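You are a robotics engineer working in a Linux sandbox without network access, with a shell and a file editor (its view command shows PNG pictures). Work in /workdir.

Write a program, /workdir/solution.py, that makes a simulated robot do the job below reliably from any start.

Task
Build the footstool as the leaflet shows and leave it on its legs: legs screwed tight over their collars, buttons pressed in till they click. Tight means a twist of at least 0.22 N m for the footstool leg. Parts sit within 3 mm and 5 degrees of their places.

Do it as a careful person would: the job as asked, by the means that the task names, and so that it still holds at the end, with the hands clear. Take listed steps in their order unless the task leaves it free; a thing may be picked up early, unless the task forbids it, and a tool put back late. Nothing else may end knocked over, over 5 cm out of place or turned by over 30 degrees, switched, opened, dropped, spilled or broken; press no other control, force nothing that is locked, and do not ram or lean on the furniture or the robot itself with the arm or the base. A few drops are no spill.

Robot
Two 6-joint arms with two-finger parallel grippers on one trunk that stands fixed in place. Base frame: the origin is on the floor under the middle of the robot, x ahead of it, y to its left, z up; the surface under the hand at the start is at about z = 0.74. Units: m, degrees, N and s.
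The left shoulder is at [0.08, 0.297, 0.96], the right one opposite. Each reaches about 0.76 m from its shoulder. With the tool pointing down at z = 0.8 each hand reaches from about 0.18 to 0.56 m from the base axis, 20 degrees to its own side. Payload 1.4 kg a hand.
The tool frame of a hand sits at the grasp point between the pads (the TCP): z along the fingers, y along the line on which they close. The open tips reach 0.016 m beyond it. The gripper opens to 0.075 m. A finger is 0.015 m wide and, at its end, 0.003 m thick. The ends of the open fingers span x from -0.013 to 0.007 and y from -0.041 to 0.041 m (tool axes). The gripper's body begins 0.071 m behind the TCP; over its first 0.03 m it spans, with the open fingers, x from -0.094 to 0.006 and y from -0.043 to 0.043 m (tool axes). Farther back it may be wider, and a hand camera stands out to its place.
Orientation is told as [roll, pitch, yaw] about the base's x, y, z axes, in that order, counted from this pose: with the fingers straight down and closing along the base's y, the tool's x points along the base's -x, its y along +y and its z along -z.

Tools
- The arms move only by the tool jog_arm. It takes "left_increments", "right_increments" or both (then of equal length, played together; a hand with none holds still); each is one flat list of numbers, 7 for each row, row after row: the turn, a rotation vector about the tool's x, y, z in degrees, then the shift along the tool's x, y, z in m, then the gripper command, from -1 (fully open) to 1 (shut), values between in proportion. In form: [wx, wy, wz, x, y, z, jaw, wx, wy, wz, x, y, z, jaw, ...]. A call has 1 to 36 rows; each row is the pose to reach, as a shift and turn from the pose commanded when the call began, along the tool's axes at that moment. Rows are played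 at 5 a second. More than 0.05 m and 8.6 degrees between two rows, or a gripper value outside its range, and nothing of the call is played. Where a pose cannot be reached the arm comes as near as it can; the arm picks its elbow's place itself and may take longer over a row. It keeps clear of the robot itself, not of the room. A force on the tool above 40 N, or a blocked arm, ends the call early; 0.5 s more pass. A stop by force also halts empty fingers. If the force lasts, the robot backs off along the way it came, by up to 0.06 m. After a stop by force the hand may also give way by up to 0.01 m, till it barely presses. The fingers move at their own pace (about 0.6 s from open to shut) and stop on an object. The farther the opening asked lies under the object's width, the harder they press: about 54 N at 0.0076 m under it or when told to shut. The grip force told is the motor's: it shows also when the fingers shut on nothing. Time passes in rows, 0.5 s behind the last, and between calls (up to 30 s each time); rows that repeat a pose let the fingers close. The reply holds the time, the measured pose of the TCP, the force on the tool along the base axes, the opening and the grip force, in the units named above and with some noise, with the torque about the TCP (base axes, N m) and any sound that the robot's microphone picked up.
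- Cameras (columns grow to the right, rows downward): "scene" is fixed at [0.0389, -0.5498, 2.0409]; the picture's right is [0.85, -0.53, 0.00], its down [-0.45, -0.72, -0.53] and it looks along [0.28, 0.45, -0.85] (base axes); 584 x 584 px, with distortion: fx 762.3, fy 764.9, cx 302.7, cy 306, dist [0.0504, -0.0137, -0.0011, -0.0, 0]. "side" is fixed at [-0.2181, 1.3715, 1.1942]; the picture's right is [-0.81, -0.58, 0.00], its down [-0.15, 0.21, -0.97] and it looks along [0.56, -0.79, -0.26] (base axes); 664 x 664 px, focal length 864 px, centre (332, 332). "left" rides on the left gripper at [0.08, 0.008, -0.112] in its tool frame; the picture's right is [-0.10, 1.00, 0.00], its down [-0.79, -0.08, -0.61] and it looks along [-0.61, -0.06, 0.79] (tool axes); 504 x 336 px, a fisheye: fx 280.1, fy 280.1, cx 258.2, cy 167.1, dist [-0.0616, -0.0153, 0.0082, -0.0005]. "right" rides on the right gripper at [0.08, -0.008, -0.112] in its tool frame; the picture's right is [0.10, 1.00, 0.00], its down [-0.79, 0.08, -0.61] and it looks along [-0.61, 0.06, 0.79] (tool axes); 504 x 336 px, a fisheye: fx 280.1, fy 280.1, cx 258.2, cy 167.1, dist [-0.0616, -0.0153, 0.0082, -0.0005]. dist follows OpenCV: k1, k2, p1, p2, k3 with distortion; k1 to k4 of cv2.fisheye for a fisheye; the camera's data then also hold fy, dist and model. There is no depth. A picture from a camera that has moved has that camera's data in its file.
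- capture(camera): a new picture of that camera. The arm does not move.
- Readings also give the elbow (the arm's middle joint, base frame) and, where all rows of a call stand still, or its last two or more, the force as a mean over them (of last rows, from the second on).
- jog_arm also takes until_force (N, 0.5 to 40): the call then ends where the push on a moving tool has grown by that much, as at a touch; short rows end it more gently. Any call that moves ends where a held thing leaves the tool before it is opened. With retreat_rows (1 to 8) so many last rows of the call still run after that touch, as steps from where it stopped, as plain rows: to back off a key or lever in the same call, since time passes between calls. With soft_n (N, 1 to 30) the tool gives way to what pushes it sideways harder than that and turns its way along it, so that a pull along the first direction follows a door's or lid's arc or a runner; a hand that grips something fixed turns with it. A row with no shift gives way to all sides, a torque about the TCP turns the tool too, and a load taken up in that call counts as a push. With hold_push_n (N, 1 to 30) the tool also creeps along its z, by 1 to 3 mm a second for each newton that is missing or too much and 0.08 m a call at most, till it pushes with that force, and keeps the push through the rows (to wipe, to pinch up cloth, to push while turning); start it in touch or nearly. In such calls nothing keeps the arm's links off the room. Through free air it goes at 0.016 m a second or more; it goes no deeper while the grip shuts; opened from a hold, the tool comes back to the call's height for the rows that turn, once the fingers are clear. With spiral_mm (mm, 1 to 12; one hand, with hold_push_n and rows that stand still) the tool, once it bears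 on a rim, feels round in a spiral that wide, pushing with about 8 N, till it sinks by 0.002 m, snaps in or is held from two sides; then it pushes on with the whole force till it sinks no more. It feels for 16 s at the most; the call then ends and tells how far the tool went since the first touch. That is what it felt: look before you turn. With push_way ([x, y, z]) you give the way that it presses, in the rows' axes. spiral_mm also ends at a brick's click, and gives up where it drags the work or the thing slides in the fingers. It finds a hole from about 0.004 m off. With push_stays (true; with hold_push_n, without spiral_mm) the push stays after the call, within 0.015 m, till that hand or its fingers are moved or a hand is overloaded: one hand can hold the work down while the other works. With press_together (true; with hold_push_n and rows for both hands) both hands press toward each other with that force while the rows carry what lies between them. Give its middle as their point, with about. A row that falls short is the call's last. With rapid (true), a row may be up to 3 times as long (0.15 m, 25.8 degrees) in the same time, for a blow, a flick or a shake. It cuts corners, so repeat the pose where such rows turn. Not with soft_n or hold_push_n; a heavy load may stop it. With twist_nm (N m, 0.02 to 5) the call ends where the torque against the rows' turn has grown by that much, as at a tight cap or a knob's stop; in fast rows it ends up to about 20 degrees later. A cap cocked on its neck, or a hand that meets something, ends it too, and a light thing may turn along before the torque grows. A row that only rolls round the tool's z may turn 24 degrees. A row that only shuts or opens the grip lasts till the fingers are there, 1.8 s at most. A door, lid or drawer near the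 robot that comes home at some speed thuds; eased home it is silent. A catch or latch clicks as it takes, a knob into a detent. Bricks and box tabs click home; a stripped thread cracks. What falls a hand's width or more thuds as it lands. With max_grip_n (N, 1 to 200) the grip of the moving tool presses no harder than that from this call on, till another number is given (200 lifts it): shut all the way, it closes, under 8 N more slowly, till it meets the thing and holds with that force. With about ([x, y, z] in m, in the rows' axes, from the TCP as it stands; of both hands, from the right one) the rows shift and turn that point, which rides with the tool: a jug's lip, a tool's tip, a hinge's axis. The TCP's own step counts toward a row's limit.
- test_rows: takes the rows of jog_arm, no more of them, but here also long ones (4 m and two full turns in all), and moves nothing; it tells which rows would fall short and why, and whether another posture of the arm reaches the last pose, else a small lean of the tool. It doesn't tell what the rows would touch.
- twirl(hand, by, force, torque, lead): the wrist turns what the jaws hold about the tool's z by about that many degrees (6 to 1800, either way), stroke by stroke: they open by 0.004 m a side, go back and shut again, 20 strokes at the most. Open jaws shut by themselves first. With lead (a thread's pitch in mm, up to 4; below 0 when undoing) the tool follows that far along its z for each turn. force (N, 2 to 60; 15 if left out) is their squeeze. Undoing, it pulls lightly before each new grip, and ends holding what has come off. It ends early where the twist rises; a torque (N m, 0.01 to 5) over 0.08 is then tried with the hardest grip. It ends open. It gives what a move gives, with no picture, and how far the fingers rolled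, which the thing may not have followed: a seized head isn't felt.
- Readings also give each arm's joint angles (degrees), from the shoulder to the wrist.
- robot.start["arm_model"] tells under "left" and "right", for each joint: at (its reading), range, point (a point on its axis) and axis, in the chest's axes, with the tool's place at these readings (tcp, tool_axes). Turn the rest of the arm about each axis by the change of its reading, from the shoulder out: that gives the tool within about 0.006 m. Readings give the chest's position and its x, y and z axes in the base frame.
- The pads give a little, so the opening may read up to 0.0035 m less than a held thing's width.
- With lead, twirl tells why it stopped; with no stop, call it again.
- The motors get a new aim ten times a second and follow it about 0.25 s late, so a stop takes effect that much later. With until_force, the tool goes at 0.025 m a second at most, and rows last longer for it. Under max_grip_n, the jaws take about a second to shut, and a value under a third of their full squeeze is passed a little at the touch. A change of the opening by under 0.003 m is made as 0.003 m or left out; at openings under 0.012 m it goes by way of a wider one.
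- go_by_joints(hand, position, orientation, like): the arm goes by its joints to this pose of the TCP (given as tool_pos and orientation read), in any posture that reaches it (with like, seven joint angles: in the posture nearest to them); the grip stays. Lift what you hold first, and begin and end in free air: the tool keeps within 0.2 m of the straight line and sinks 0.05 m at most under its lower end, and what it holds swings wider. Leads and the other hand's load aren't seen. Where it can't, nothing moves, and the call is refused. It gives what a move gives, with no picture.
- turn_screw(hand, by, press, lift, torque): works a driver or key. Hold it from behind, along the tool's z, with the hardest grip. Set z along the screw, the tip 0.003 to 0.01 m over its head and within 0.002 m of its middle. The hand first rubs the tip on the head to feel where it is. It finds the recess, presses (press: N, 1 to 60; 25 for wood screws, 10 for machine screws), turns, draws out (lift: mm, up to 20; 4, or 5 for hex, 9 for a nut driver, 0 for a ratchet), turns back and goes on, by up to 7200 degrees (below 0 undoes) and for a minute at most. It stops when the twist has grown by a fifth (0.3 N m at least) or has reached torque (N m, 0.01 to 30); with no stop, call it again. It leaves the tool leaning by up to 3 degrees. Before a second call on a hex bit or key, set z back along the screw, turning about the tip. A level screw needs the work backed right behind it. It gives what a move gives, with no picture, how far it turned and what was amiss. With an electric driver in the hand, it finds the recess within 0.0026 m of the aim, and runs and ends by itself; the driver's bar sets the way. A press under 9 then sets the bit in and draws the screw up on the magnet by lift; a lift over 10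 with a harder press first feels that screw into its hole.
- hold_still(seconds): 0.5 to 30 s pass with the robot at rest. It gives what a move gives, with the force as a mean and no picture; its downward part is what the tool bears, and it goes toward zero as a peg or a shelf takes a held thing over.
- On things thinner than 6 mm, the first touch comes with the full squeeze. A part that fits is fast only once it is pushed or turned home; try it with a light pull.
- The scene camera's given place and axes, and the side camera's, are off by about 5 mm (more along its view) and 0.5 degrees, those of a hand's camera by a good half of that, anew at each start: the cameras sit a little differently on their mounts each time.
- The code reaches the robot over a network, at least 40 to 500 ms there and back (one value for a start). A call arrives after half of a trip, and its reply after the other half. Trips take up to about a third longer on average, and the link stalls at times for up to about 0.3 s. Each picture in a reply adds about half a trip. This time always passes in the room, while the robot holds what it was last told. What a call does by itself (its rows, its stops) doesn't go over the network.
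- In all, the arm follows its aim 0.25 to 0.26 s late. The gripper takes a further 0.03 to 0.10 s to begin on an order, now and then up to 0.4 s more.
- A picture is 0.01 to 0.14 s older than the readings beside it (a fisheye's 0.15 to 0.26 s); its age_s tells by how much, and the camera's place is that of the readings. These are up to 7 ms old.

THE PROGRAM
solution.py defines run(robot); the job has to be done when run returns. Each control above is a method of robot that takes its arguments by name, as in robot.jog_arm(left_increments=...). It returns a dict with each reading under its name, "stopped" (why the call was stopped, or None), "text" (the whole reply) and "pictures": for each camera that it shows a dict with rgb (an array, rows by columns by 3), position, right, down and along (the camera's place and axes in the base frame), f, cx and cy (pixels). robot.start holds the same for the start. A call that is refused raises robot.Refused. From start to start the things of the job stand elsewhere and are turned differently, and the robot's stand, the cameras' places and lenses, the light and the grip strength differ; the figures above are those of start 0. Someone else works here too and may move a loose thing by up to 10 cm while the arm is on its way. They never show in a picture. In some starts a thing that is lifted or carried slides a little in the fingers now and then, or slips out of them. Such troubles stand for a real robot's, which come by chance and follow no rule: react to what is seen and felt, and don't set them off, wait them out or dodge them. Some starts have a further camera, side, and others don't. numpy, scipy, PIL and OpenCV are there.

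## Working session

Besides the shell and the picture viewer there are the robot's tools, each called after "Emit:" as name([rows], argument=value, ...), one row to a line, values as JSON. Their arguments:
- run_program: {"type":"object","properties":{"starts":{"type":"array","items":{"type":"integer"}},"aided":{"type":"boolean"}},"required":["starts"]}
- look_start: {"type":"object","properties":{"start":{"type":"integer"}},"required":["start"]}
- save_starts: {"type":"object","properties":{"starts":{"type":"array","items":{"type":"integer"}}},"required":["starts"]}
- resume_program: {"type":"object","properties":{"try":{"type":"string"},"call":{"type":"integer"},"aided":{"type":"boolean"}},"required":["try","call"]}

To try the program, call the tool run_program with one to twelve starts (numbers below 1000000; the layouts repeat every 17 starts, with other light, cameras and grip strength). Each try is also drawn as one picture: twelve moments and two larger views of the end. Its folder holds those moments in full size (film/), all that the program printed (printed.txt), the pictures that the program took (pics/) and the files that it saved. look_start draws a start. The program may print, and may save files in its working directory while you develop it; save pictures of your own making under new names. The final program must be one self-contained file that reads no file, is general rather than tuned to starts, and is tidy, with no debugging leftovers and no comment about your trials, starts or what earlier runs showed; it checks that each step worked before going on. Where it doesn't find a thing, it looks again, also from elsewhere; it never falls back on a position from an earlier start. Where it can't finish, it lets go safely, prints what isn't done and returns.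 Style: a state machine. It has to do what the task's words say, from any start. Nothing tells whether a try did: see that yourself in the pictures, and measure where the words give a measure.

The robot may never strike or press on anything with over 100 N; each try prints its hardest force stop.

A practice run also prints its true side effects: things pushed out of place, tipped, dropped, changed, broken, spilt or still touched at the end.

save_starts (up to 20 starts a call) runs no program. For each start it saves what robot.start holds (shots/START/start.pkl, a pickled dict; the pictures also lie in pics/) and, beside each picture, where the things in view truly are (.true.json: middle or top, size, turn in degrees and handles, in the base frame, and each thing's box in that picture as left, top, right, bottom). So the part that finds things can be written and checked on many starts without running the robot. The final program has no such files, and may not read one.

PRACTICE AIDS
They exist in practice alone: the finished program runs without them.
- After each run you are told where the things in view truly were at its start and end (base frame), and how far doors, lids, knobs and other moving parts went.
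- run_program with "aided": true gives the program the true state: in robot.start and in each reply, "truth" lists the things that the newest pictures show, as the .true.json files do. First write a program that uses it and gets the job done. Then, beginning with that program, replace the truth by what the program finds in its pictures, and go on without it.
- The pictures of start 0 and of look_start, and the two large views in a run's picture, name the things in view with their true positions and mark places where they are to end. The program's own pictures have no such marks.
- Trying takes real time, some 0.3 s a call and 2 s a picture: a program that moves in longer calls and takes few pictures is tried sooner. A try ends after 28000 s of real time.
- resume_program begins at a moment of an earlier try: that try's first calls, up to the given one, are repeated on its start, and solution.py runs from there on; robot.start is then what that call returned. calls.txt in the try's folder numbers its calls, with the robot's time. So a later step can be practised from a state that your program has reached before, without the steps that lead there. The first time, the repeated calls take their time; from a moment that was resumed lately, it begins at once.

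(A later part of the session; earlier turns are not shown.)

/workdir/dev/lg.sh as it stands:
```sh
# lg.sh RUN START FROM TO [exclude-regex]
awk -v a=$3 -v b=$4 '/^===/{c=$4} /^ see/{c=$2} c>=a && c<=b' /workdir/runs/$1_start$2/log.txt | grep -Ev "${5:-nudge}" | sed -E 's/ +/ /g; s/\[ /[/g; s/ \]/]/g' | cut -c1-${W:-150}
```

```bash
cd /workdir/dev; cat src/30_world.py src/35_search.py
```

```text
# ---------------------------------------------------------------- what is known of the table

# The kinds of things, in the order in which a picture is searched for them, and how many there are at first.
KIT = {FRAME: 1, STOOL: 0, FOOTSTOOL: 0, RACK: 1, SLAT: 2, PAD: 1, LEG: 4, BUTTON: 8, COLLAR: 4}
RESTING = np.r_[4 * MM, 4 * MM, 0.25 * MM, 0.12 * DEG, 0.12 * DEG, 3 * DEG]
SEATED = np.r_[[0.6 * MM] * 3, [0.6 * DEG] * 3]
SKEWED = np.r_[5 * MM, 2 * MM, 5 * MM, [10 * DEG] * 3]
END_FOR_END = rz(np.array([0, np.pi]))


class World:
    """The parts, where they are believed to be, and how sure that is."""

    def __init__(self, arms):
        self.arms, self.parts, self.belief = arms, [], Belief()
        self.table, self.kit, self.stranded = None, dict(KIT), []
        self.fixtures = [(PLATFORM, np.eye(4))]

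    def enter(self, errors):
        """Start an arm's estimate: amid its room, the fingertips lie near where they are read."""
        self.belief.forget(errors, errors.spread)
        middle = np.array([0.42, 0.26 * SIDE[errors.side], 0.88])
        posture = inverse(errors.side, pose(middle)), np.zeros(6)
        H = self.belief.effects([(errors, errors.hand_effects(middle, *posture)[:3])])
        self.belief.update(H / (2 * MM), (middle - errors.hand(*posture)[:3, 3]) / (2 * MM))

    def add(self, shape, T, spread=RESTING):
        """Enter a part. If it is one that was lost from sight, what it bore comes back with it."""
        part = Part(shape, T)
        self.parts.append(part)
        self.belief.forget(part, spread)
        for rider in [rider for rider in self.stranded if rider.bearer.shape is shape]:
            part.local = T @ pose(R=END_FOR_END[int(T[:3, 0] @ rider.bearer.pose[:3, 0] < 0)])
            rider.bearer = part
            self.stranded.remove(rider)
            self.parts.append(rider)
            self.belief.forget(rider, SEATED)
        return part

    def remove(self, gone):
        self.parts = [part for part in self.parts if part not in gone]
        self.belief.drop(gone)

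    def lose(self, part):
        part.local, part.bearer = part.pose, None
        self.stranded += self.family(part)
        self.remove([part] + self.family(part))

    def unite(self, part, shape):
        """From now on a part and all that it is joined to count as one, of this shape."""
        pieces = [part.bearer or part] + self.family(part.bearer or part)
        for piece in pieces:
            self.kit[piece.shape] -= 1
        self.put(part, None, part.pose, np.minimum(RESTING, 2 * SEATED))
        self.remove(set(pieces) - {part})
        part.shape = shape
        self.kit[shape] += 1

    def doubt(self, part, spread):
        """The part may have shifted and turned by this much: along the base's axes, or a hand's and about its nip."""
        held = part.bearer in self.arms
        A = lever(part.local[:3, 3] - NIP) if held else np.kron(np.eye(2), part.base()[:3, :3].T)
        self.belief.blur(part, A @ np.diag(spread ** 2) @ A.T)

    def of(self, shape):
        return [part for part in self.parts if part.shape is shape]

    def missing(self, shape):
        return self.kit[shape] - sum(part.shape is shape for part in self.parts + self.stranded)

    def fitted(self, shape):
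        return [part for part in self.of(shape) if isinstance(part.bearer, Part)]

    def open_seats(self, shape):
        return [seat for seat in SEATS[shape]
                if all(norm(part.local[:3, 3] - seat[:3, 3]) > 0.02 for part in self.fitted(shape))]

    def bodies(self, *but):
        return [(part.shape, part.pose) for part in self.parts if part not in but]

    def family(self, item):
        """The parts that a hand or a part bears, and those that they bear."""
        borne = [part for part in self.parts if part.bearer is item]
        return borne + [more for part in borne for more in self.family(part)]

    def put(self, part, bearer, T, spread):
        """From now on the part is at this pose, give or take, and goes along with its bearer."""
        part.bearer = bearer
        part.local = inv(part.base()) @ T
        self.belief.forget(part, np.zeros(6))
        self.doubt(part, spread)

    def effects(self, item, point):
        """How the values of the belief move a part or a hand, as a twist about a point."""
        if item is None:
            return []
        if isinstance(item, Arm):
            return [(item.errors, item.errors.hand_effects(point, item.q, item.slack, item.load_torques()))]
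        own = lever(point - item.place) @ np.kron(np.eye(2), item.base()[:3, :3])
        return [(item, own)] + self.effects(item.bearer, point)

    def seen_from(self, view, part):
        own = (view.arm.errors, -lever(part.place - view.pose[:3, 3]) @ view.effects)
        return self.belief.effects([own] + self.effects(part, part.place))

    def observe(self, view):
        """Correct the belief by a picture, and note in the view which parts it shows and which it should."""
        self.belief.enter_posture(view)
        view.traces = {}  # DEV
        for part in sorted(self.parts, key=lambda part: (part.bearer in self.arms, list(KIT).index(part.shape))):
            self.match(view, part)

    def find_again(self, view, part, guesses, spread, least=0.7):
        """Look for a part at each of these poses, give or take. Tells whether it is at one of them."""
        others, best = self.bodies(part, *self.family(part)) + self.fixtures, None
        for T in guesses:
            trace = Trace(view, part.shape, T, others)
            if trace.share > 0.3 and trace.fit(np.diag(spread ** 2)) and trace.match > (best.match if best else least):
                best = trace
        if best:
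            self.put(part, part.bearer, moved(best.start, best.twist), spread)
        return bool(best) and self.match(view, part)

    def covers_hole(self, view, button):
        """Whether the picture shows that the hole under a button is covered."""
        pad = button.bearer
        off, covered = eyelet(view, pad.pose, np.r_[button.local[:2, 3], PAD_HALF]) if pad in view.seen else (None, False)
        if covered:
            button.misses, view.seen[button] = 0, 1.0
        elif off is not None:
            button.misses += 1
            view.missed.add(button)
        return covered

    def find_seated(self, view):
        """Enter missing buttons where the picture shows holes covered that were thought empty."""
        for stool in view.seen.keys() & self.of(FOOTSTOOL):
            for seat in self.open_seats(BUTTON):
                if self.missing(BUTTON) and eyelet(view, stool.pose, np.r_[seat[:2, 3], PAD_HALF])[1]:
                    self.put(self.add(BUTTON, seat), stool, stool.pose @ seat, SEATED)

    def match(self, view, part):
        """Correct the belief by one part's outline, if the picture shows it about where it is expected."""
        view.locate()
        distance = norm(part.place - view.pose[:3, 3]) - part.shape.radius
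        if distance > 0.55:
            return False
        if part.shape is BUTTON and isinstance(part.bearer, Part):
            return self.covers_hole(view, part)
        large = part.shape.radius > 0.1
        trace = Trace(view, part.shape, part.pose, self.bodies(part) + self.fixtures)
        if trace.contour.sum() < 8 or trace.share < 0.3 and not large:
            return False
        H, P = self.seen_from(view, part), self.belief.P.copy()
        fits = trace.fit(2 * H @ P @ H.T)
        if trace.match < 0.85 and part.bearer in self.arms and part.shape in (PAD, SLAT):
            self.doubt(part, SKEWED)
            other = Trace(view, part.shape, part.pose, trace.others)
            if other.fit(2 * H @ self.belief.P @ H.T, from_afar=True) and other.match > max(trace.match + 0.05, 0.75):
                trace, fits, P = other, True, self.belief.P
            self.belief.P = P
        view.traces[part] = trace  # DEV
        trace.ok = False  # DEV
        if fits:
            S = trace.rows @ H @ P @ H.T @ trace.rows.T + np.eye(6)
            trace.surprise = trace.misfit @ np.linalg.solve(S, trace.misfit)
            if trace.surprise < 60:
                self.belief.update(trace.rows @ H, trace.misfit)
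                view.locate()
                part.misses = 0
                view.seen[part] = trace.match
                view.missed.discard(part)
                trace.ok = True  # DEV
                return True
        view.missed.add(part)
        part.misses += bool(trace.share > (0.3 if large else 0.7) and distance < 0.36 and trace.bare > 0.4)
        return False


# ---------------------------------------------------------------- finding things

CELL = 0.003
CHART = grid(0.08 + CELL * np.arange(312), -0.75 + CELL * np.arange(600), [TABLE]).reshape(312, 600, 3)
ASKEW = np.r_[[4 * MM] * 3, [12 * DEG] * 3]


class Lie:
    """A way for a part to lie on the table or on another, with the levels at which its cross-sections are looked for."""

    def __init__(self, shape, tilt, height, levels, headings=(0,), spread=RESTING, axis=1, on=None):
        self.shape, self.tilt, self.levels, self.spread = shape, tilt, levels, spread
        self.on = on or (COLLAR if shape is BUTTON else None)
        self.poses = pose(height * Z, rz(np.array(headings) * DEG) @ turn(axis, tilt * DEG))

    def stencil(self, T, level):
        """Weights that are high where a colour fills the cross-section and not what surrounds it."""
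        half = int((self.shape.radius + 0.012) / CELL)
        steps = CELL * np.arange(-half, half + 1)
        inside = self.shape.distance(carry(inv(T), grid(steps, steps, [level]))) < -0.5 * MM
        inside = np.uint8(inside.reshape(len(steps), -1))
        around = cv2.dilate(inside, disc(9)) - cv2.dilate(inside, disc(3))
        return np.float32(inside / inside.sum() - around / around.sum())


HALF_TURN, FULL_TURN = np.arange(0, 180, 5), np.arange(0, 360, 8)
TOPPLED = Lie(BUTTON, 45, 0.0135, [0.0135], np.arange(0, 360, 45), RESTING * [1, 1, 3, 12, 12, 6])
UPTURNED = Lie(BUTTON, 180, 0.004, [0.004], spread=RESTING * [1, 1, 3, 30, 30, 1])
FALLEN = Lie(LEG, 93.3, 0.0162, [0.016], FULL_TURN, RESTING * [1, 1, 2, 4, 4, 2])
FLAT = Lie(SLAT, 0, 0.0055, [0.008], HALF_TURN)
LIES = (Lie(FRAME, 180, FRAME_HALF, [0.02], HALF_TURN),
        Lie(STOOL, 0, 0.1505, [0.158], HALF_TURN),
        Lie(STOOL, 180, FRAME_HALF, [0.02, 0.1], HALF_TURN),
        Lie(STOOL, 86.1, 0.1006, [0.02, 0.1, 0.175], FULL_TURN, axis=0),
        Lie(STOOL, 86.1, 0.1405, [0.02, 0.14, 0.255], FULL_TURN),
        Lie(FOOTSTOOL, 0, 0.1855, [0.2], HALF_TURN),
        Lie(PAD, 0, 0.0325, [0.045], HALF_TURN),
        Lie(RACK, 0, 0.009, [0.014], HALF_TURN),
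        FLAT,
        Lie(LEG, 0, 0.065, [0.012, 0.06, 0.12]),
        FALLEN,
        Lie(COLLAR, 0, 0.004, [0.006]),
        Lie(BUTTON, 0, 0.018, [0.018]),
        Lie(BUTTON, 0, 0.026, [0.026]),
        TOPPLED,
        Lie(BUTTON, 90, 0.013, [0.013], np.arange(0, 360, 30), RESTING * [1, 1, 3, 12, 12, 5]),
        UPTURNED,
        Lie(BUTTON, 0, 0.024, [0.024], spread=ASKEW))
# After a fall a part may also lie on another or lean against it.
ODD_LIES = (Lie(SLAT, 0, 0.0605, [0.063], HALF_TURN, RESTING * [1, 1, 8, 12, 12, 1], on=PAD),
            Lie(PAD, 0, 0.192, [0.205], HALF_TURN, ASKEW * [1, 1, 1, 0.3, 0.3, 0.3], on=STOOL),
            Lie(SLAT, 0, 0.168, [0.17], HALF_TURN, ASKEW / 2),
            *(Lie(SLAT, tilt, height, [height], FULL_TURN, ASKEW, axis=0) for tilt, height in ((12, 0.022), (30, 0.045))),
            *(Lie(LEG, tilt, height, [height], FULL_TURN, ASKEW)
              for tilt, height in ((77, 0.034), (110, 0.034), (93.3, 0.04), (60, 0.05), (127, 0.049))),
            Lie(COLLAR, 0, 0.029, [0.031], spread=ASKEW, on=FRAME),
            Lie(COLLAR, 0, 0.018, [0.02], spread=ASKEW, on=RACK),
            Lie(BUTTON, 45, 0.0315, [0.0315], np.arange(0, 360, 45), ASKEW, on=RACK))


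def prism(outline, low, high, up=Z):
    """A body that rises from the convex hull of points on the table."""
    corners = cv2.convexHull(np.float32(outline[:, :2]))
    corners = np.pad(cv2.approxPolyDP(corners, 0.004, True)[:, 0], ((0, 0), (0, 1)))
    normals, corners = cross(np.roll(corners, -1, 0) - corners, up), corners + low * Z
    return Solid(np.vstack([corners, corners + (high - low) * up]), np.vstack([normals, Z, -Z]))


def obstacle(solid):
    return Shape("obstacle", None, [solid], [np.zeros((0, 10))]), np.eye(4)


class Search:
    """Finds things by laying pictures over one another, as if seen from above."""

    def __init__(self, world, views, lies=LIES):
        self.world, self.views, self.lies = world, views, lies

    def spread_out(self, level):
        """For each view, the pixels of the chart's cells at a level, and how well it sees them."""
        coarse = cv2.resize(CHART, None, fx=0.25, fy=0.25) + level * Z
        for view in self.views:
            data = np.dstack([view.project(coarse), norm(coarse - view.pose[:3, 3])])
            data = cv2.resize(np.float32(data), None, fx=4, fy=4)
            pixels, distance = data[..., :2], data[..., 2]
            yield view, pixels, view.free(pixels) * (distance < 0.65) * (0.3 / distance) ** 2

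    def covered(self, view, but):
        """The pixels that known parts account for."""
        mask = np.zeros_like(view.gripper)
        for part in set(self.world.parts) - set(but):
            for solid in part.shape.solids:
                corners = carry(part.pose, solid.corners)
                pixels = view.project((corners + corners[:, None]).reshape(-1, 3) / 2 if len(corners) < 9 else corners)
                if view.inside(pixels, -80).any():
                    cv2.fillConvexPoly(mask, cv2.convexHull(np.int32(pixels.round())), 1)
        return cv2.dilate(mask, disc(5))

    def layer(self, colour, level, covered):
        total, weights = 0.02, 0.1
        for view, pixels, weight in self.spread_out(level):
            weight = weight * (sample(covered[view], pixels, cv2.INTER_NEAREST) == 0)
            total = total + weight * (view.shows("warm", pixels) + view.shows(colour, pixels)) / 2
            weights = weights + weight
        return np.float32(total / weights)

    def bare_table(self):
        votes = sum((weight > 0) * view.shows("table", pixels) for view, pixels, weight in self.spread_out(0))
        bare = cv2.morphologyEx(np.uint8(votes > 0.9), cv2.MORPH_OPEN, disc(5))
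        _, labels, stats, _ = cv2.connectedComponentsWithStats(bare)
        return bare, labels == 1 + stats[1:, cv2.CC_STAT_AREA].argmax()

    def find_table(self):
        self.world.table = prism(CHART[self.bare_table()[1]], 0, 2)

    def find_fixtures(self):
        """What else covers a good piece of the table is the leaflet, which leans back. It is kept clear of."""
        cells = CHART.reshape(-1, 3)
        unknown = (self.bare_table()[0].ravel() == 0) & (self.world.table.distance(cells) < 0)
        for shape, T in self.world.bodies():
            unknown[unknown] = shape.distance(carry(inv(T), cells[unknown])) > 0.02
        unknown = cv2.morphologyEx(np.uint8(unknown.reshape(CHART.shape[:2])), cv2.MORPH_OPEN, np.ones((19, 19)))
        count, labels = cv2.connectedComponents(unknown)
        for label in range(1, count):
            solid = prism(CHART[labels == label], TABLE, TABLE + 0.3, Z + 0.3 * X)
            if all(solid.distance(part.place) > 0 for part in self.world.parts):
                self.world.fixtures.append(obstacle(solid))

    def confirm(self, shape, T, spread):
        """Fit a part that is thought to lie here to the views that show it best. Gives its match and pose."""
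        others = self.world.bodies()
        ranks = []
        for view in self.views:
            distance = norm(T[:3, 3] - view.pose[:3, 3])
            if distance < 0.6 + shape.radius and view.inside(view.project(T[:3, 3]), -1000 * shape.radius):
                share = Trace(view, shape, T, others).share
                ranks += [(share / distance, view)] * int(share > 0.3)
        P, own, matches = np.diag(spread ** 2), np.diag(np.repeat([1.0 * MM, 0.3 * DEG], 3) ** 2), []
        for _, view in sorted(ranks, key=lambda rank: -rank[0])[:4]:
            trace = Trace(view, shape, T, others)
            if trace.fit(P + own):
                H = trace.rows
                S = H @ (P + own) @ H.T + np.eye(6)
                gain = np.linalg.solve(S, H @ P).T
                T, P = moved(T, gain @ trace.misfit), P - gain @ H @ P
                trace.match -= 0.005 * trace.misfit @ np.linalg.solve(S, trace.misfit)
            matches.append(trace.match)
        return (sum(matches) + 0.15) / (len(matches) + 0.3) * (len(matches) > 1 or spread[2] < MM), T

    def is_free(self, shape, T, overlap=np.inf):
        """Whether a part could be here: on the table or on another part, and not within something else."""
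        bodies, skin = self.world.bodies() + self.world.fixtures, carry(T, shape.skin)
        borne = skin[:, 2].min() < TABLE + 0.03 or room_around(skin[None], np.zeros(1), self.world.bodies())[0] < 0.012
        return borne and self.world.table.distance(T[:3, 3]) < 0 and all(
            other.distance(carry(inv(at), T[:3, 3])) > (7 * MM if other is shape else -MM)
            and other.distance(carry(inv(at) @ T, shape.solids[0].corners)).min() > -overlap for other, at in bodies)

    def spots(self, lie):
        """The poses in which a part may lie this way, by the colours alone, a few for each spot."""
        shape, covered = lie.shape, {view: self.covered(view, self.world.of(lie.on)) for view in self.views}
        layers = [self.layer(shape.colour, level, covered) for level in lie.levels]
        merit, which = np.zeros(CHART.shape[:2]), np.zeros(CHART.shape[:2], int)
        for i, T in enumerate([pose(lie.poses[0, :3, 3])] if shape is BUTTON else lie.poses):
            fill = np.mean([cv2.filter2D(layer, -1, lie.stencil(T, level))
                            for layer, level in zip(layers, lie.levels)], 0)
            merit, which = np.maximum(merit, fill), np.where(fill > merit, i, which)
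        for _ in range(self.world.missing(shape) + 8):
            cell = np.unravel_index(merit.argmax(), merit.shape)
            if merit[cell] > 0.22:
                yield shifted(lie.poses if shape is BUTTON else lie.poses[[which[cell]]], CHART[cell])
            cv2.circle(merit, (int(cell[1]), int(cell[0])), int(min(0.03, shape.radius) / CELL), 0, -1)

    def find(self, *shapes, least):
        """Enter the parts of these shapes that are missing from the world and show in the views."""
        found, fits = [], []

        def take(match, lie, T):
            if match > least and self.world.missing(lie.shape) and self.is_free(lie.shape, T, 2.5 * MM + lie.spread[2]):
                print("  find", lie.shape.name, "tilt %d" % (lean(T) / DEG), T[:3, 3] / MM, "match %.2f" % match)  # DEV
                found.append(self.world.add(lie.shape, T, lie.spread))

        for shape in shapes:
            for lie in (lie for lie in self.lies if lie.shape is shape and self.world.missing(shape)):
                for guesses in self.spots(lie):
                    if self.world.missing(shape) and self.is_free(shape, guesses[0]):
                        match, T = max((self.confirm(shape, T, lie.spread) for T in guesses), key=lambda fit: fit[0])
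                        fits.append((match - 0.04 * (lie.spread is not RESTING), lie, T))
                        if fits[-1][0] > 0.85:
                            take(*fits.pop())
        for fit in sorted(fits, key=lambda fit: -fit[0]):
            take(*fit)
        return found

    def find_all(self, least=0.68):
        return [part for shapes in ((FRAME, STOOL, FOOTSTOOL, PAD, RACK), (LEG, SLAT), (BUTTON, COLLAR),
                                   (LEG, COLLAR, BUTTON))
                for part in self.find(*shapes, least=least)]
```

```bash
cd /workdir/dev; cat m.py | head -20; python m.py 031 3 1.0 30:1529 30:1539 30:1546 30:1549 30:1557 30:1567; W=170 bash lg.sh 031 46 1495 1690 | grep -v "feel\|press\|eased" | head -70
```

```text
import sys,cv2,numpy as np
# m.py RUN cols scale start:call ...
cols=int(sys.argv[2]); z=float(sys.argv[3]); ims=[]
for s in sys.argv[4:]:
    k,n=map(int,s.split(':')); i=cv2.imread('/workdir/runs/%s_start%d/o%03d.jpg'%(sys.argv[1],k,n))
    i=cv2.resize(i,None,fx=z,fy=z,interpolation=cv2.INTER_AREA); cv2.putText(i,s,(4,18),0,.6,(0,255,255),2); ims.append(i)
while len(ims)%cols: ims.append(ims[0]*0)
cv2.imwrite('/workdir/view/a.png',np.vstack([np.hstack(ims[i:i+cols]) for i in range(0,len(ims),cols)]))
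 see 1496 l [-0.19 -0.06 -0.27] 
in hand [-2.19 0.16 -15.06] lean 0.1 [-0.11 0.63 14.25] 
lowered [-0.3 0.19 0.38 -0.19 0.28 0.45] [-0.3 0.2 1.5] TRUE [0. -0. 0.] tilt 0
HEARD snap
 see 1510 l [0.06 -0.01 0.1] 
=== buttons call 1511 t 2464 cpu 203
fetch button at [0.427, -0.331, 0.754] right cost 2.4 pitch 28 False
 see 1515 r [0.63 -1.45 0.18] !but:0.50/-1
lost sight of the button at [0.427, -0.331, 0.754]
buttons: the button at [0.427, -0.331, 0.754] is not where it should be
=== buttons call 1516 t 2477 cpu 204
 see 1519 r [-0.4 0.41 -0.32] 
 see 1522 r [0.21 0.07 0.16] 
 see 1525 r [-0.08 0.24 -0.12] 
 see 1528 r [-0.16 -0.27 -0.06] 
 find button tilt 89 [426.49 -331.81 753.38] match 0.74
fetch button at [0.426, -0.332, 0.753] right cost 4.5 pitch 40 False
 see 1531 r [0.04 -0.09 -0.51] 
grasp miss [0.63 -0.13 0.84]
 see 1535 r [0.08 0.1 -0.02] 
grip 0.0245 23.2
lifted [2.88 -1.21 35.91 -0.2 -0.54 -0.03] [0.2 1.5 -2.5] 0.0242 0.0242
 see 1540 r [-0.13 -0.15 -0.29] but:0.96/1
seen [2.04 -1.11 35.58 -0.03 -0.72 0.27]
 see 1544 r [-0.17 0.29 0.56] 
 see 1547 r [-0.05 0.07 0.13] 
in hand [3.81 0.24 -12.58] lean 0.4 [-0.65 0.32 14.83] TRUE [-2. 0. 27.] tilt 178
lowered [0.69 0.5 0.19 -0.08 0.44 -0.24] [0.8 0.2 2.3] TRUE [0. 0. 12.] tilt 178
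 see 1557 r [-0.02 -0.05 -0.08] 
=== buttons call 1558 t 2541 cpu 211
 see 1562 l [-0.39 0.22 -0.03] 
=== buttons call 1572 t 2566 cpu 212
 see 1575 l [0.32 0.38 0.06] 
=== buttons call 1584 t 2582 cpu 212
 see 1587 l [-0.19 0.18 -0.17] 
=== buttons call 1596 t 2598 cpu 212
drag button at [0.729, -0.029, 0.757] right cost 3.4 pitch 62 [-0.02 -0.01 0.]
 see 1601 r [0.26 -0.17 0.58] 
 see 1611 r [-0.06 -0.05 -0.14] !but:0.30/-1
lost sight of the button at [0.707, -0.041, 0.757]
buttons: the button at [0.707, -0.041, 0.757] is not where it should be
=== buttons call 1612 t 2628 cpu 214
 see 1618 r [-1.26 0.43 -1.35] 
 see 1621 r [0.43 -0.44 0.47] 
 find button tilt 44 [719.6 -34.95 752.92] match 0.88
fetch button at [0.72, -0.035, 0.753] right cost 12.8 pitch 10 [0.28 -0.09 0.75]
 see 1624 r [-0.28 0.69 -0.18] 
grasp miss [-2.85 -1.61 -8.92]
 see 1632 r [0.46 -0.03 0.87] 
grip 0.0 33.5
buttons: the fingers missed the button at [0.721, -0.035, 0.752]
=== buttons call 1636 t 2660 cpu 215
drag button at [0.721, -0.035, 0.752] right cost 3.2 pitch 62 [-0.04 -0.02 0.]
 see 1642 r [0.34 -0.89 -0.] !but:0.22/-1
lost sight of the button at [0.721, -0.035, 0.752]
buttons: the button at [0.721, -0.035, 0.752] is not where it should be
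=== buttons call 1643 t 2671 cpu 217
 see 1646 r [-0.32 0.21 -0.52] 
 see 1649 r [-0.29 0.11 -0.13] 
 find button tilt 44 [733.4 -20. 753.5] match 0.86
drag button at [0.733, -0.02, 0.753] right cost 7.5 pitch 62 [-0.1 -0.06 0.]
 see 1652 r [0.47 -0.36 0.62] 
 see 1664 r [0.08 -0.08 -0.1] !but:0.00/-1
lost sight of the button at [0.629, -0.081, 0.754]
buttons: the button at [0.629, -0.081, 0.754] is not where it should be
=== buttons call 1665 t 2708 cpu 219
 see 1668 r [-0.55 0.8 0.36] 
 see 1671 r [0.54 -0.48 -0.25] 
 find button tilt 45 [728.55 -38.89 753.54] match 0.89
drag button at [0.729, -0.039, 0.754] right cost 3.4 pitch 62 [-0.06 -0.04 0.]
```

View /workdir/view/a.png

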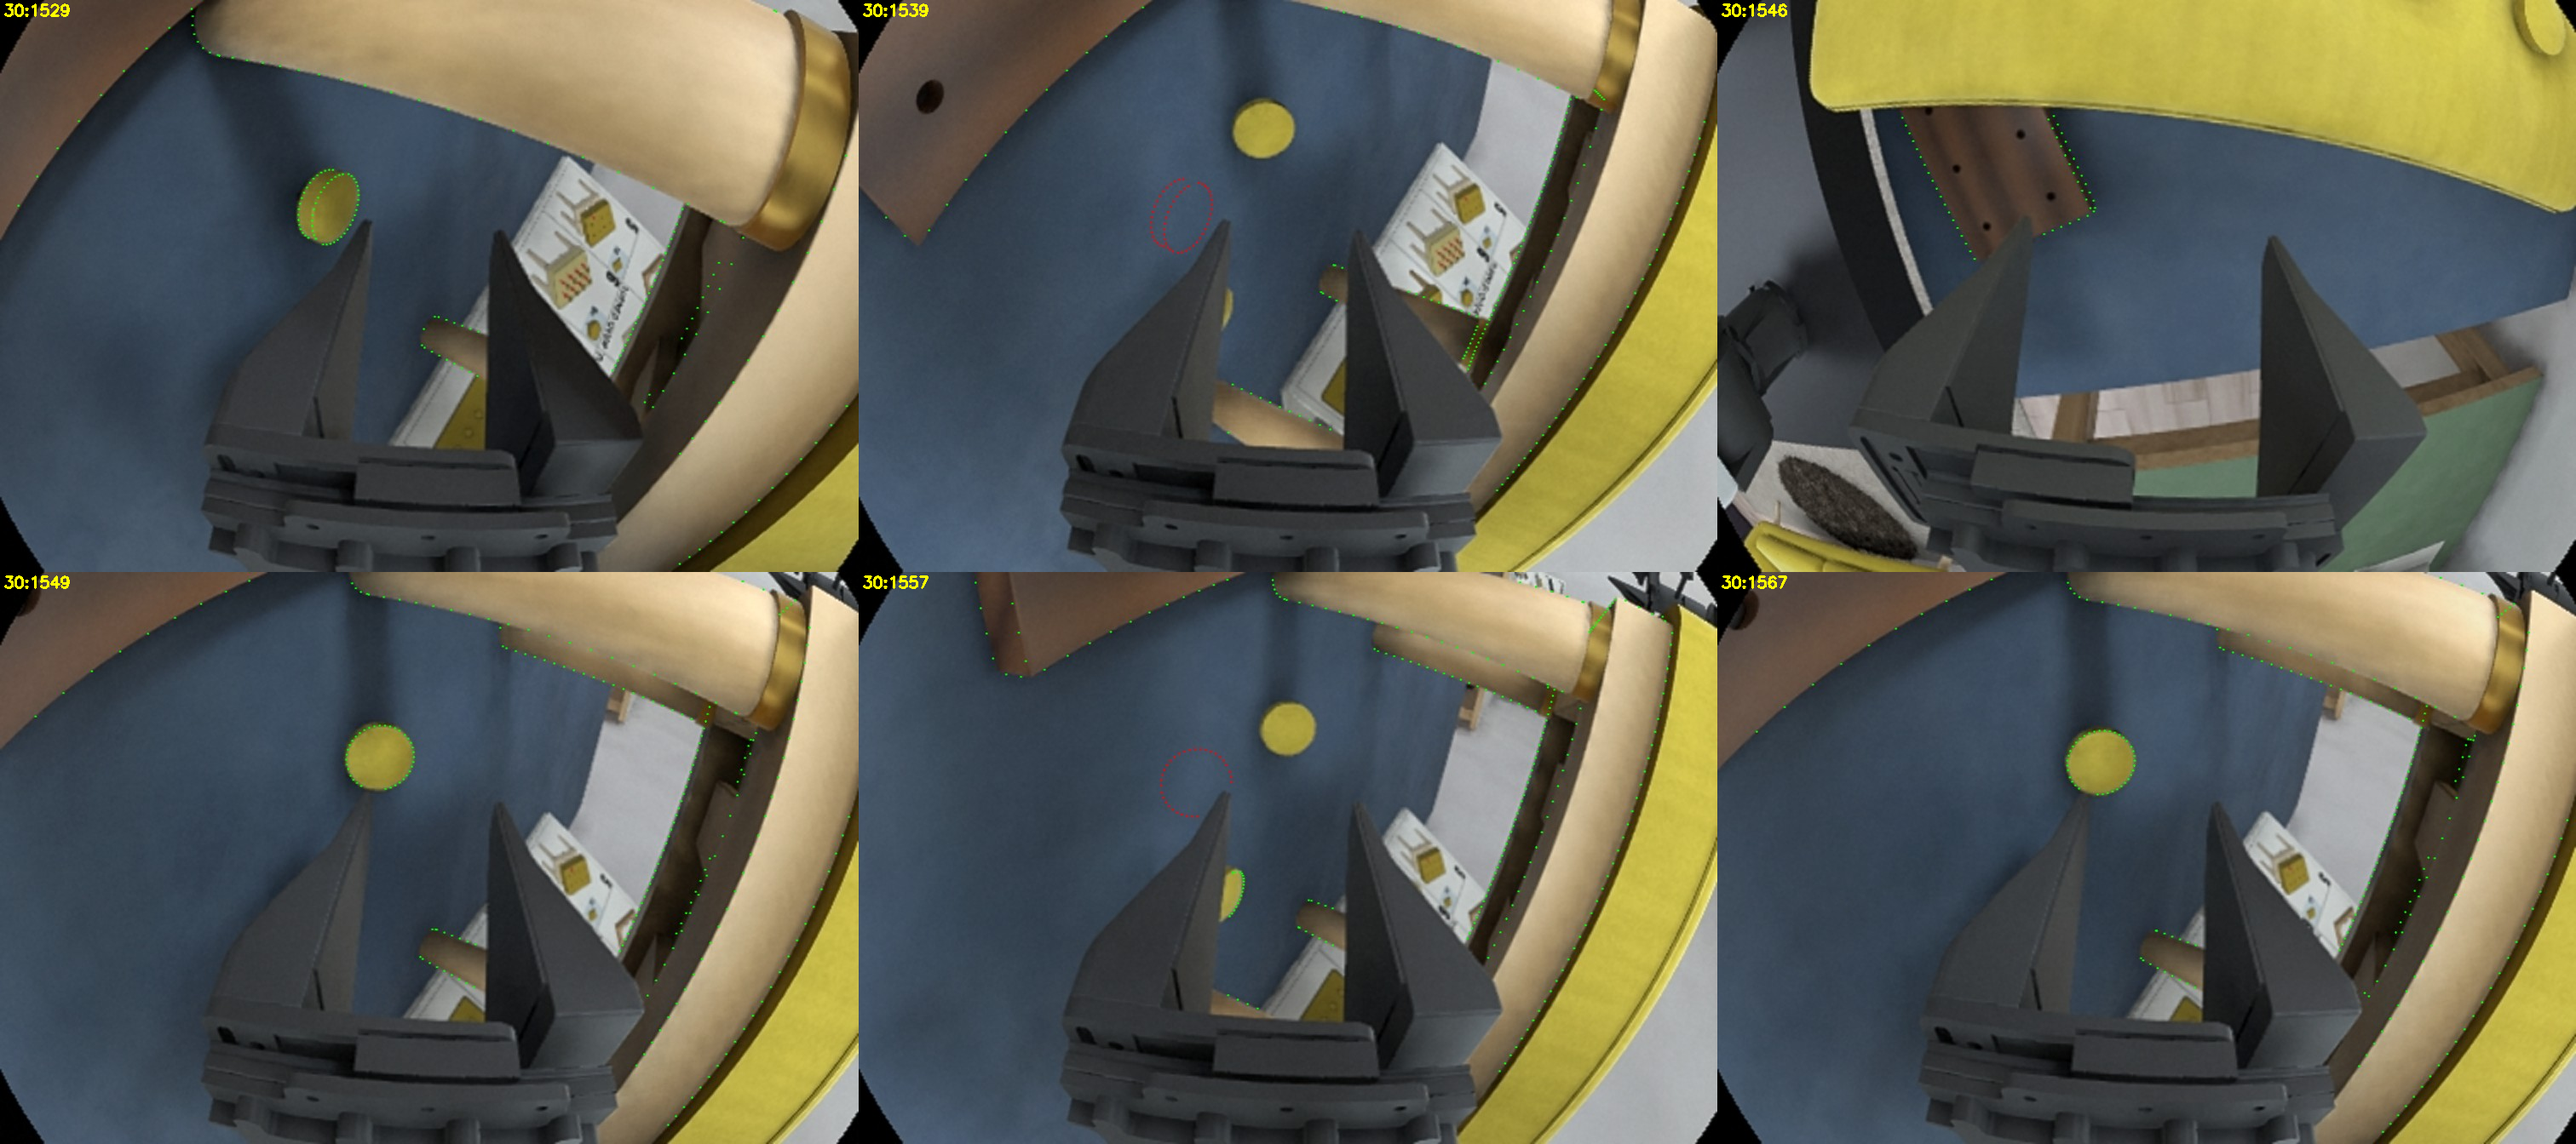

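```bash
cd /workdir/dev; python m.py 031 3 0.5 46:1515 46:1528 46:1531 46:1540 46:1557 46:1562; cat src/70_turn.py; grep -n "BUTTON" src/05_parts.py; grep -E "shift|drag|^rest" ../runs/031_start30/log.txt | cut -c1-130 | head -20;  W=140 bash lg.sh 031 46 1 100 | grep -v "feel\|press\|eased" | grep button | head -30
```

```text
# ---------------------------------------------------------------- moving the frame and turning it over

ON_ITS_SIDE = 86.1 * DEG


def stretch(T, points, side="left"):
    """How far an arm has to reach for these points of a part, for each pose of it."""
    places = points @ np.swapaxes(T[..., :3, :3], -1, -2) + T[..., None, :3, 3]
    return norm((places - ROOT[side])[..., :2])


class Siting:
    """Finds where to set the frame or the stool down next, and how to hold it on the way."""

    def __init__(self, handler, part):
        self.handler, self.world, self.part = handler, handler.world, part
        self.grasps = GRASPS[part.shape]
        self.start, self.pad_holds = handler.holds(part, part.pose), None
        self.top_only, self.edge_only, self.bottom_only = (
            dict.fromkeys(handler.arms, np.where(GRASPS[STOOL].all.back[:, :1] @ side > 0.5, 0, np.inf))
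            for side in (Z, Y, -Z))

    def stands(self, roll):
        """Free poses on the table with this roll, and a cost for how crowded and hard to reach each is."""
        cells, steps = CHART[::4, ::4], 4 * CELL * np.arange(-22, 23)
        taken = np.float64(self.world.table.distance(cells) > 0)
        for shape, T in self.world.bodies(self.part, *self.world.family(self.part)) + self.world.fixtures:
            under = prism(carry(T, shape.corners), 0, 2).distance(cells) < 6 * MM
            taken += under * max(1, 40 / (1 + under.sum()))
        poses, costs = [], []
        for R in rz(np.arange(0, 360 if roll % np.pi else 180, 7.5) * DEG) @ rx(roll):
            corners = self.part.shape.corners @ R.T
            apart = prism(corners, -1, 1).distance(grid(steps, steps, [0])).reshape(len(steps), -1)
            cost = cv2.filter2D(taken, -1, 100.0 * (apart < 0.012) + 0.01 * ramp(apart, 0.06, 0.015))[::2, ::2]
            poses.append(pose(cells[::2, ::2][cost < 3] - corners[:, 2].min() * Z, R))
            costs.append(cost[cost < 3])
        poses, costs = np.vstack(poses), np.concatenate(costs)
        costs += self.reach_costs(poses, self.grasps, self.start, "put")
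        return poses[np.isfinite(costs)], costs[np.isfinite(costs)]

    def grasp_costs(self, arm, poses, grasps, rows, aim):
        """What each way to hold a part costs at each of these poses of one roll, by the joints' limits alone."""
        costs = np.full((len(rows), len(poses)), np.inf)
        for row, turn in np.ndindex(grasps.all.open.shape[:2]):
            grasp = grasps.all.pick((row, turn))
            if len(poses) and np.isfinite(rows[row]) and (poses[0] @ grasp.open)[2, 3] > poses[0, 2, 3] - 0.04:
                stages = ([poses @ (inv(poses[0]) @ T) for T in hands] for hands in grasps.stages(grasp, poses[0], aim))
                costs[row] = np.minimum(costs[row], grasps.strain(arm, grasp, *stages))
        return costs + (rows + grasps.costs / 2)[:, None]

    def reach_costs(self, poses, grasps, start, aim):
        """For each of these poses, what the best grasp costs there and at the start."""
        return np.min([self.grasp_costs(arm, poses, grasps, costs.min(1), aim) for arm, costs in start.items()], (0, 1))

    def eventual_holds(self):
        """For each arm, what each way to hold the part costs, if need be after setting it down elsewhere."""
        poses, costs = self.stands(0.0)
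        some, detour = np.argsort(costs)[:3000:6], np.full(len(self.grasps.costs), 7.0)
        later = {arm: self.grasp_costs(arm, poses[some], self.grasps, detour, "taken") + costs[some] for arm in self.start}
        return {arm: np.hstack([self.start[arm], later[arm]]).min(1, keepdims=True) for arm in self.start}

    def choose(self, poses, costs, outlook, count):
        """Weigh so many unlike poses, the likeliest first. Gives the best move for which there is a way."""
        moves = []
        for _ in range(4 * count):
            if len(moves) < count and np.isfinite(costs).any():
                T = poses[costs.argmin()]
                move = self.handler.link(self.part, self.start, self.handler.holds(self.part, T, "put", self.start))
                if np.isfinite(move.cost):
                    move = move._replace(cost=move.cost + costs.min() / 2 + outlook(T), stop=T)
                moves += [move] * bool(np.isfinite(move.cost))
                costs[norm((poses - T) @ [0.2, 0, 0, 1]) + norm((poses - T) @ [-0.2, 0, 0, 1]) < 0.06] = np.inf
        self.moves = moves  # DEV
        return next(filter(self.has_way, sorted(moves, key=lambda move: move.cost)[:8]), Move(np.inf))

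    def has_way(self, move):
        grasps, space = self.grasps, Space(self.world, move.arm, [self.part], alone=True)
        space.load = carry(inv(move.grasp.shut), self.part.shape.skin)
        space.burden = grasps.weight, carry(inv(move.grasp.shut), grasps.centre)
        turned = move.grasp.at(grasps.turns)
        last = turned.pick(grasps.cramped(space, turned, move.stop, "put").argmin())
        ends = grasps.stages(move.grasp, self.part.pose, "taken")[1][1], grasps.stages(last, move.stop, "put")[1][1]
        try:
            space.route(*move.arm.reach(np.array(ends)), move.width)
        except Trouble:
            return False
        return True

    def for_screwing(self):
        """A move of the bare frame to where its bolts and, later, a rail are within easy reach, if that is worth it."""
        def strain(poses):
            out = stretch(poses, BOLTS)
            later = np.max([self.reach_costs(poses @ pose(R=rz(by)), GRASPS[STOOL], self.bottom_only, "taken")
                            for by in both(8 * DEG)], 0)
            return np.sum(1.5 * ramp(out, 0.44, 0.6) + 2 * ramp(out, 0.3, 0.2), -1) + np.minimum(later, 8)

        poses, costs = self.stands(np.pi)
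        move = self.choose(poses, costs + strain(poses), lambda T: strain(T[None])[0], 5)
        gain = move.cost < np.inf and strain(self.part.pose[None]) - strain(move.stop[None])
        return move if gain > 0.65 else None

    def on_its_side(self):
        """A move that lays the stool on its side, so that a hand gets at the edge of its upper rail."""
        def by_the_edge(T):
            return 2 * least(self.handler.holds(self.part, T, among=self.edge_only))

        poses, costs = self.stands(ON_ITS_SIDE)
        move = self.choose(poses, costs + self.reach_costs(poses, self.grasps, self.edge_only, "taken"), by_the_edge, 40)
        return move if np.isfinite(move.cost) else None

    def on_its_legs(self, pad, anyhow=False):
        """A move that stands the stool where the rest of the job is easiest, if that is worth it or asked for anyhow."""
        def outlook(T):
            return min(self.rest_of_job(T), np.inf if upright else 12 + least(self.handler.holds(self.part, T, among=self.top_only)))

        upright = lean(self.part.pose) < 3 * DEG
        self.pad_holds = Siting(self.handler, pad).eventual_holds()
        as_it_is = self.rest_of_job(self.part.pose) if upright and not anyhow else np.inf
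        if as_it_is < 7:
            return None
        poses, costs = self.stands(0.0)
        padding = self.reach_costs(poses @ shifted(SEATS[PAD][0], 0.024 * Z), GRASPS[PAD], self.pad_holds, "fitted")
        costs[anyhow & (np.abs(poses[:, :3, 0] @ self.part.pose[:3, 0]) > 0.98)] = np.inf
        move = self.choose(poses, costs + self.buttoning(poses) + np.minimum(padding, 20), outlook, 40)
        return move if move.cost < np.inf and (not upright or self.rest_of_job(move.stop) + 3 < as_it_is) else None

    def for_fitting(self, goal):
        """A move of the pad to where a hand can take it on to its seat, if that is better than going there directly."""
        def onward(T):
            return handler.link(self.part, handler.holds(self.part, T, among=end), end).cost

        handler = self.handler
        end = handler.fits(self.part, goal)
        direct = handler.link(self.part, self.start, end).cost
        if direct < 18:
            return None
        poses, costs = self.stands(0.0)
        move = self.choose(poses, costs + self.reach_costs(poses, self.grasps, end, "taken"), onward, 12)
        return move if move.cost < direct else None

    def buttoning(self, T):
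        """A cost for poses of the stool with far-off button holes, or with buttons close by its legs."""
        out = np.minimum(stretch(T, PAD.holes), stretch(T, PAD.holes, "right") + 0.03)
        buttons = np.array([button.pose[:, 3] for button in self.world.of(BUTTON)]).reshape(-1, 4)
        beside = (np.abs(inv(T) @ buttons.T)[..., :2, :] - [[0.15], [0.11]]).max(-2)
        return (np.sum(0.6 * ramp(out, 0.46, 0.6) + 5 * ramp(out, 0.6, 0.64) + ramp(out, 0.27, 0.2), -1)
                + np.sum(3 * ramp(beside, 0.1, 0.02) ** 2, -1))

    def rest_of_job(self, T):
        """What it costs to fit the remaining parts with the stool at this pose."""
        handler, total = self.handler, self.buttoning(T)
        now, self.part.local = self.part.local, T
        self.detail = [total]  # DEV
        for slat in [slat for slat in self.world.of(SLAT) if slat.bearer is None]:
            start = handler.holds(slat, slat.pose)
            total += np.mean([min(handler.link(slat, start, end).cost, min(least(start), 8) + min(least(end), 30) + RELAY_COST)
                              for end in (handler.fits(slat, T @ seat) for seat in SEATS[SLAT])])
            self.detail.append(total)  # DEV
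        for pad in self.world.of(PAD):
            end = handler.fits(pad, T @ SEATS[PAD][0])
            directly = handler.link(pad, handler.holds(pad, pad.pose, among=end), end).cost
            total += min(directly, max(least({arm: self.pad_holds[arm] + end[arm] for arm in end}) + 2, 16), 50)
            self.detail.append(total)  # DEV
        self.part.local = now
        return total
209:BUTTON = Shape("button", "yellow", [cone(-0.004, 0.004, 0.013, 0.013), cone(-0.018, 0, 0.003, 0.003)],
216:         BUTTON: pose(PAD.holes + 0.006 * Z)}
shift button at [0.359, -0.052, 0.758] right cost 1.8 pitch 10 [ 0.37 -0.38  0.75] 90
drag slat at [0.199, 0.262, 0.746] left cost 3.8 pitch 25 [0.04 0.06 0.  ]
shift slat at [0.222, 0.305, 0.746] left cost 7.2 pitch 30 [0.31 0.53 0.8 ] -169
drag slat at [0.18, -0.003, 0.746] right cost 6.4 pitch 25 [0.04 0.   0.  ]
shift slat at [0.237, -0.007, 0.746] left cost 6.2 pitch 10 [0.46 0.55 0.8 ] -169
shift frame at [0.392, 0.124, 0.753] left cost 1.4 pitch 180 [0.34 0.09 0.75] 52
shift stool at [0.343, 0.092, 0.753] left cost 2.9 pitch 170 [ 0.42 -0.01  0.84] 23
shift stool at [0.423, -0.008, 0.841] right cost 17.5 pitch 35 [0.42 0.07 0.89] 38
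rest 16.858929782351538 [ 2.08  0.38  0.65 13.75]
shift pad at [0.384, 0.498, 0.772] left cost 26.8 pitch 67 [0.58 0.52 0.77] 98
shift pad at [0.425, 0.534, 0.772] left cost 11.8 pitch 74 [0.56 0.45 0.77] 68
drag button at [0.363, -0.156, 0.757] right cost 3.0 pitch 62 [-0.   -0.07  0.  ]
drag button at [0.361, -0.169, 0.753] right cost 2.6 pitch 62 [-0.   -0.07  0.  ]
drag button at [0.362, -0.168, 0.753] right cost 2.6 pitch 62 [-0.   -0.07  0.  ]
drag button at [0.362, -0.168, 0.753] right cost 2.6 pitch 62 [-0.   -0.07  0.  ]
drag button at [0.361, -0.168, 0.753] right cost 2.6 pitch 62 [-0.   -0.07  0.  ]
drag button at [0.361, -0.168, 0.753] right cost 2.6 pitch 62 [-0.   -0.07  0.  ]
drag button at [0.361, -0.167, 0.753] right cost 2.6 pitch 62 [-0.   -0.07  0.  ]
drag button at [0.361, -0.167, 0.753] right cost 2.6 pitch 62 [-0.   -0.07  0.  ]
drag button at [0.361, -0.167, 0.753] right cost 2.6 pitch 62 [-0.   -0.07  0.  ]
 find button rack tilt 0 [370.18 -156.63 748.92] match 0.89
 find button tilt 0 [337.64 -314.81 758.] match 0.96
 find button tilt 0 [577.09 -296.57 758.04] match 0.96
 find button tilt 0 [472.95 -160.44 757.99] match 0.93
 find button tilt 0 [613.77 -154.27 758.04] match 0.90
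 find button tilt 0 [728.79 -28.31 757.99] match 0.95
 find button tilt 0 [696.2 -211.36 758.03] match 0.95
 find button tilt 0 [747.74 -194.28 758.03] match 0.92
 find button tilt 0 [509.95 21.75 757.98] match 0.77
shift button at [0.51, 0.022, 0.758] left cost 3.0 pitch 35 [0.34 0.68 0.75] -45
lost sight of the button at [0.51, 0.022, 0.758]
clear_bench: the button at [0.51, 0.022, 0.758] is not where it should be
 find button tilt 0 [508.16 20.73 757.97] match 0.80
shift button at [0.508, 0.021, 0.758] left cost 4.4 pitch 40 [0.34 0.68 0.75] -45
lost sight of the button at [0.508, 0.021, 0.758]
clear_bench: the button at [0.508, 0.021, 0.758] is not where it should be
 find button tilt 0 [508.08 20.87 757.98] match 0.79
shift button at [0.508, 0.021, 0.758] left cost 6.0 pitch 28 [0.34 0.68 0.75] 135
lost sight of the button at [0.506, 0.021, 0.79]
```

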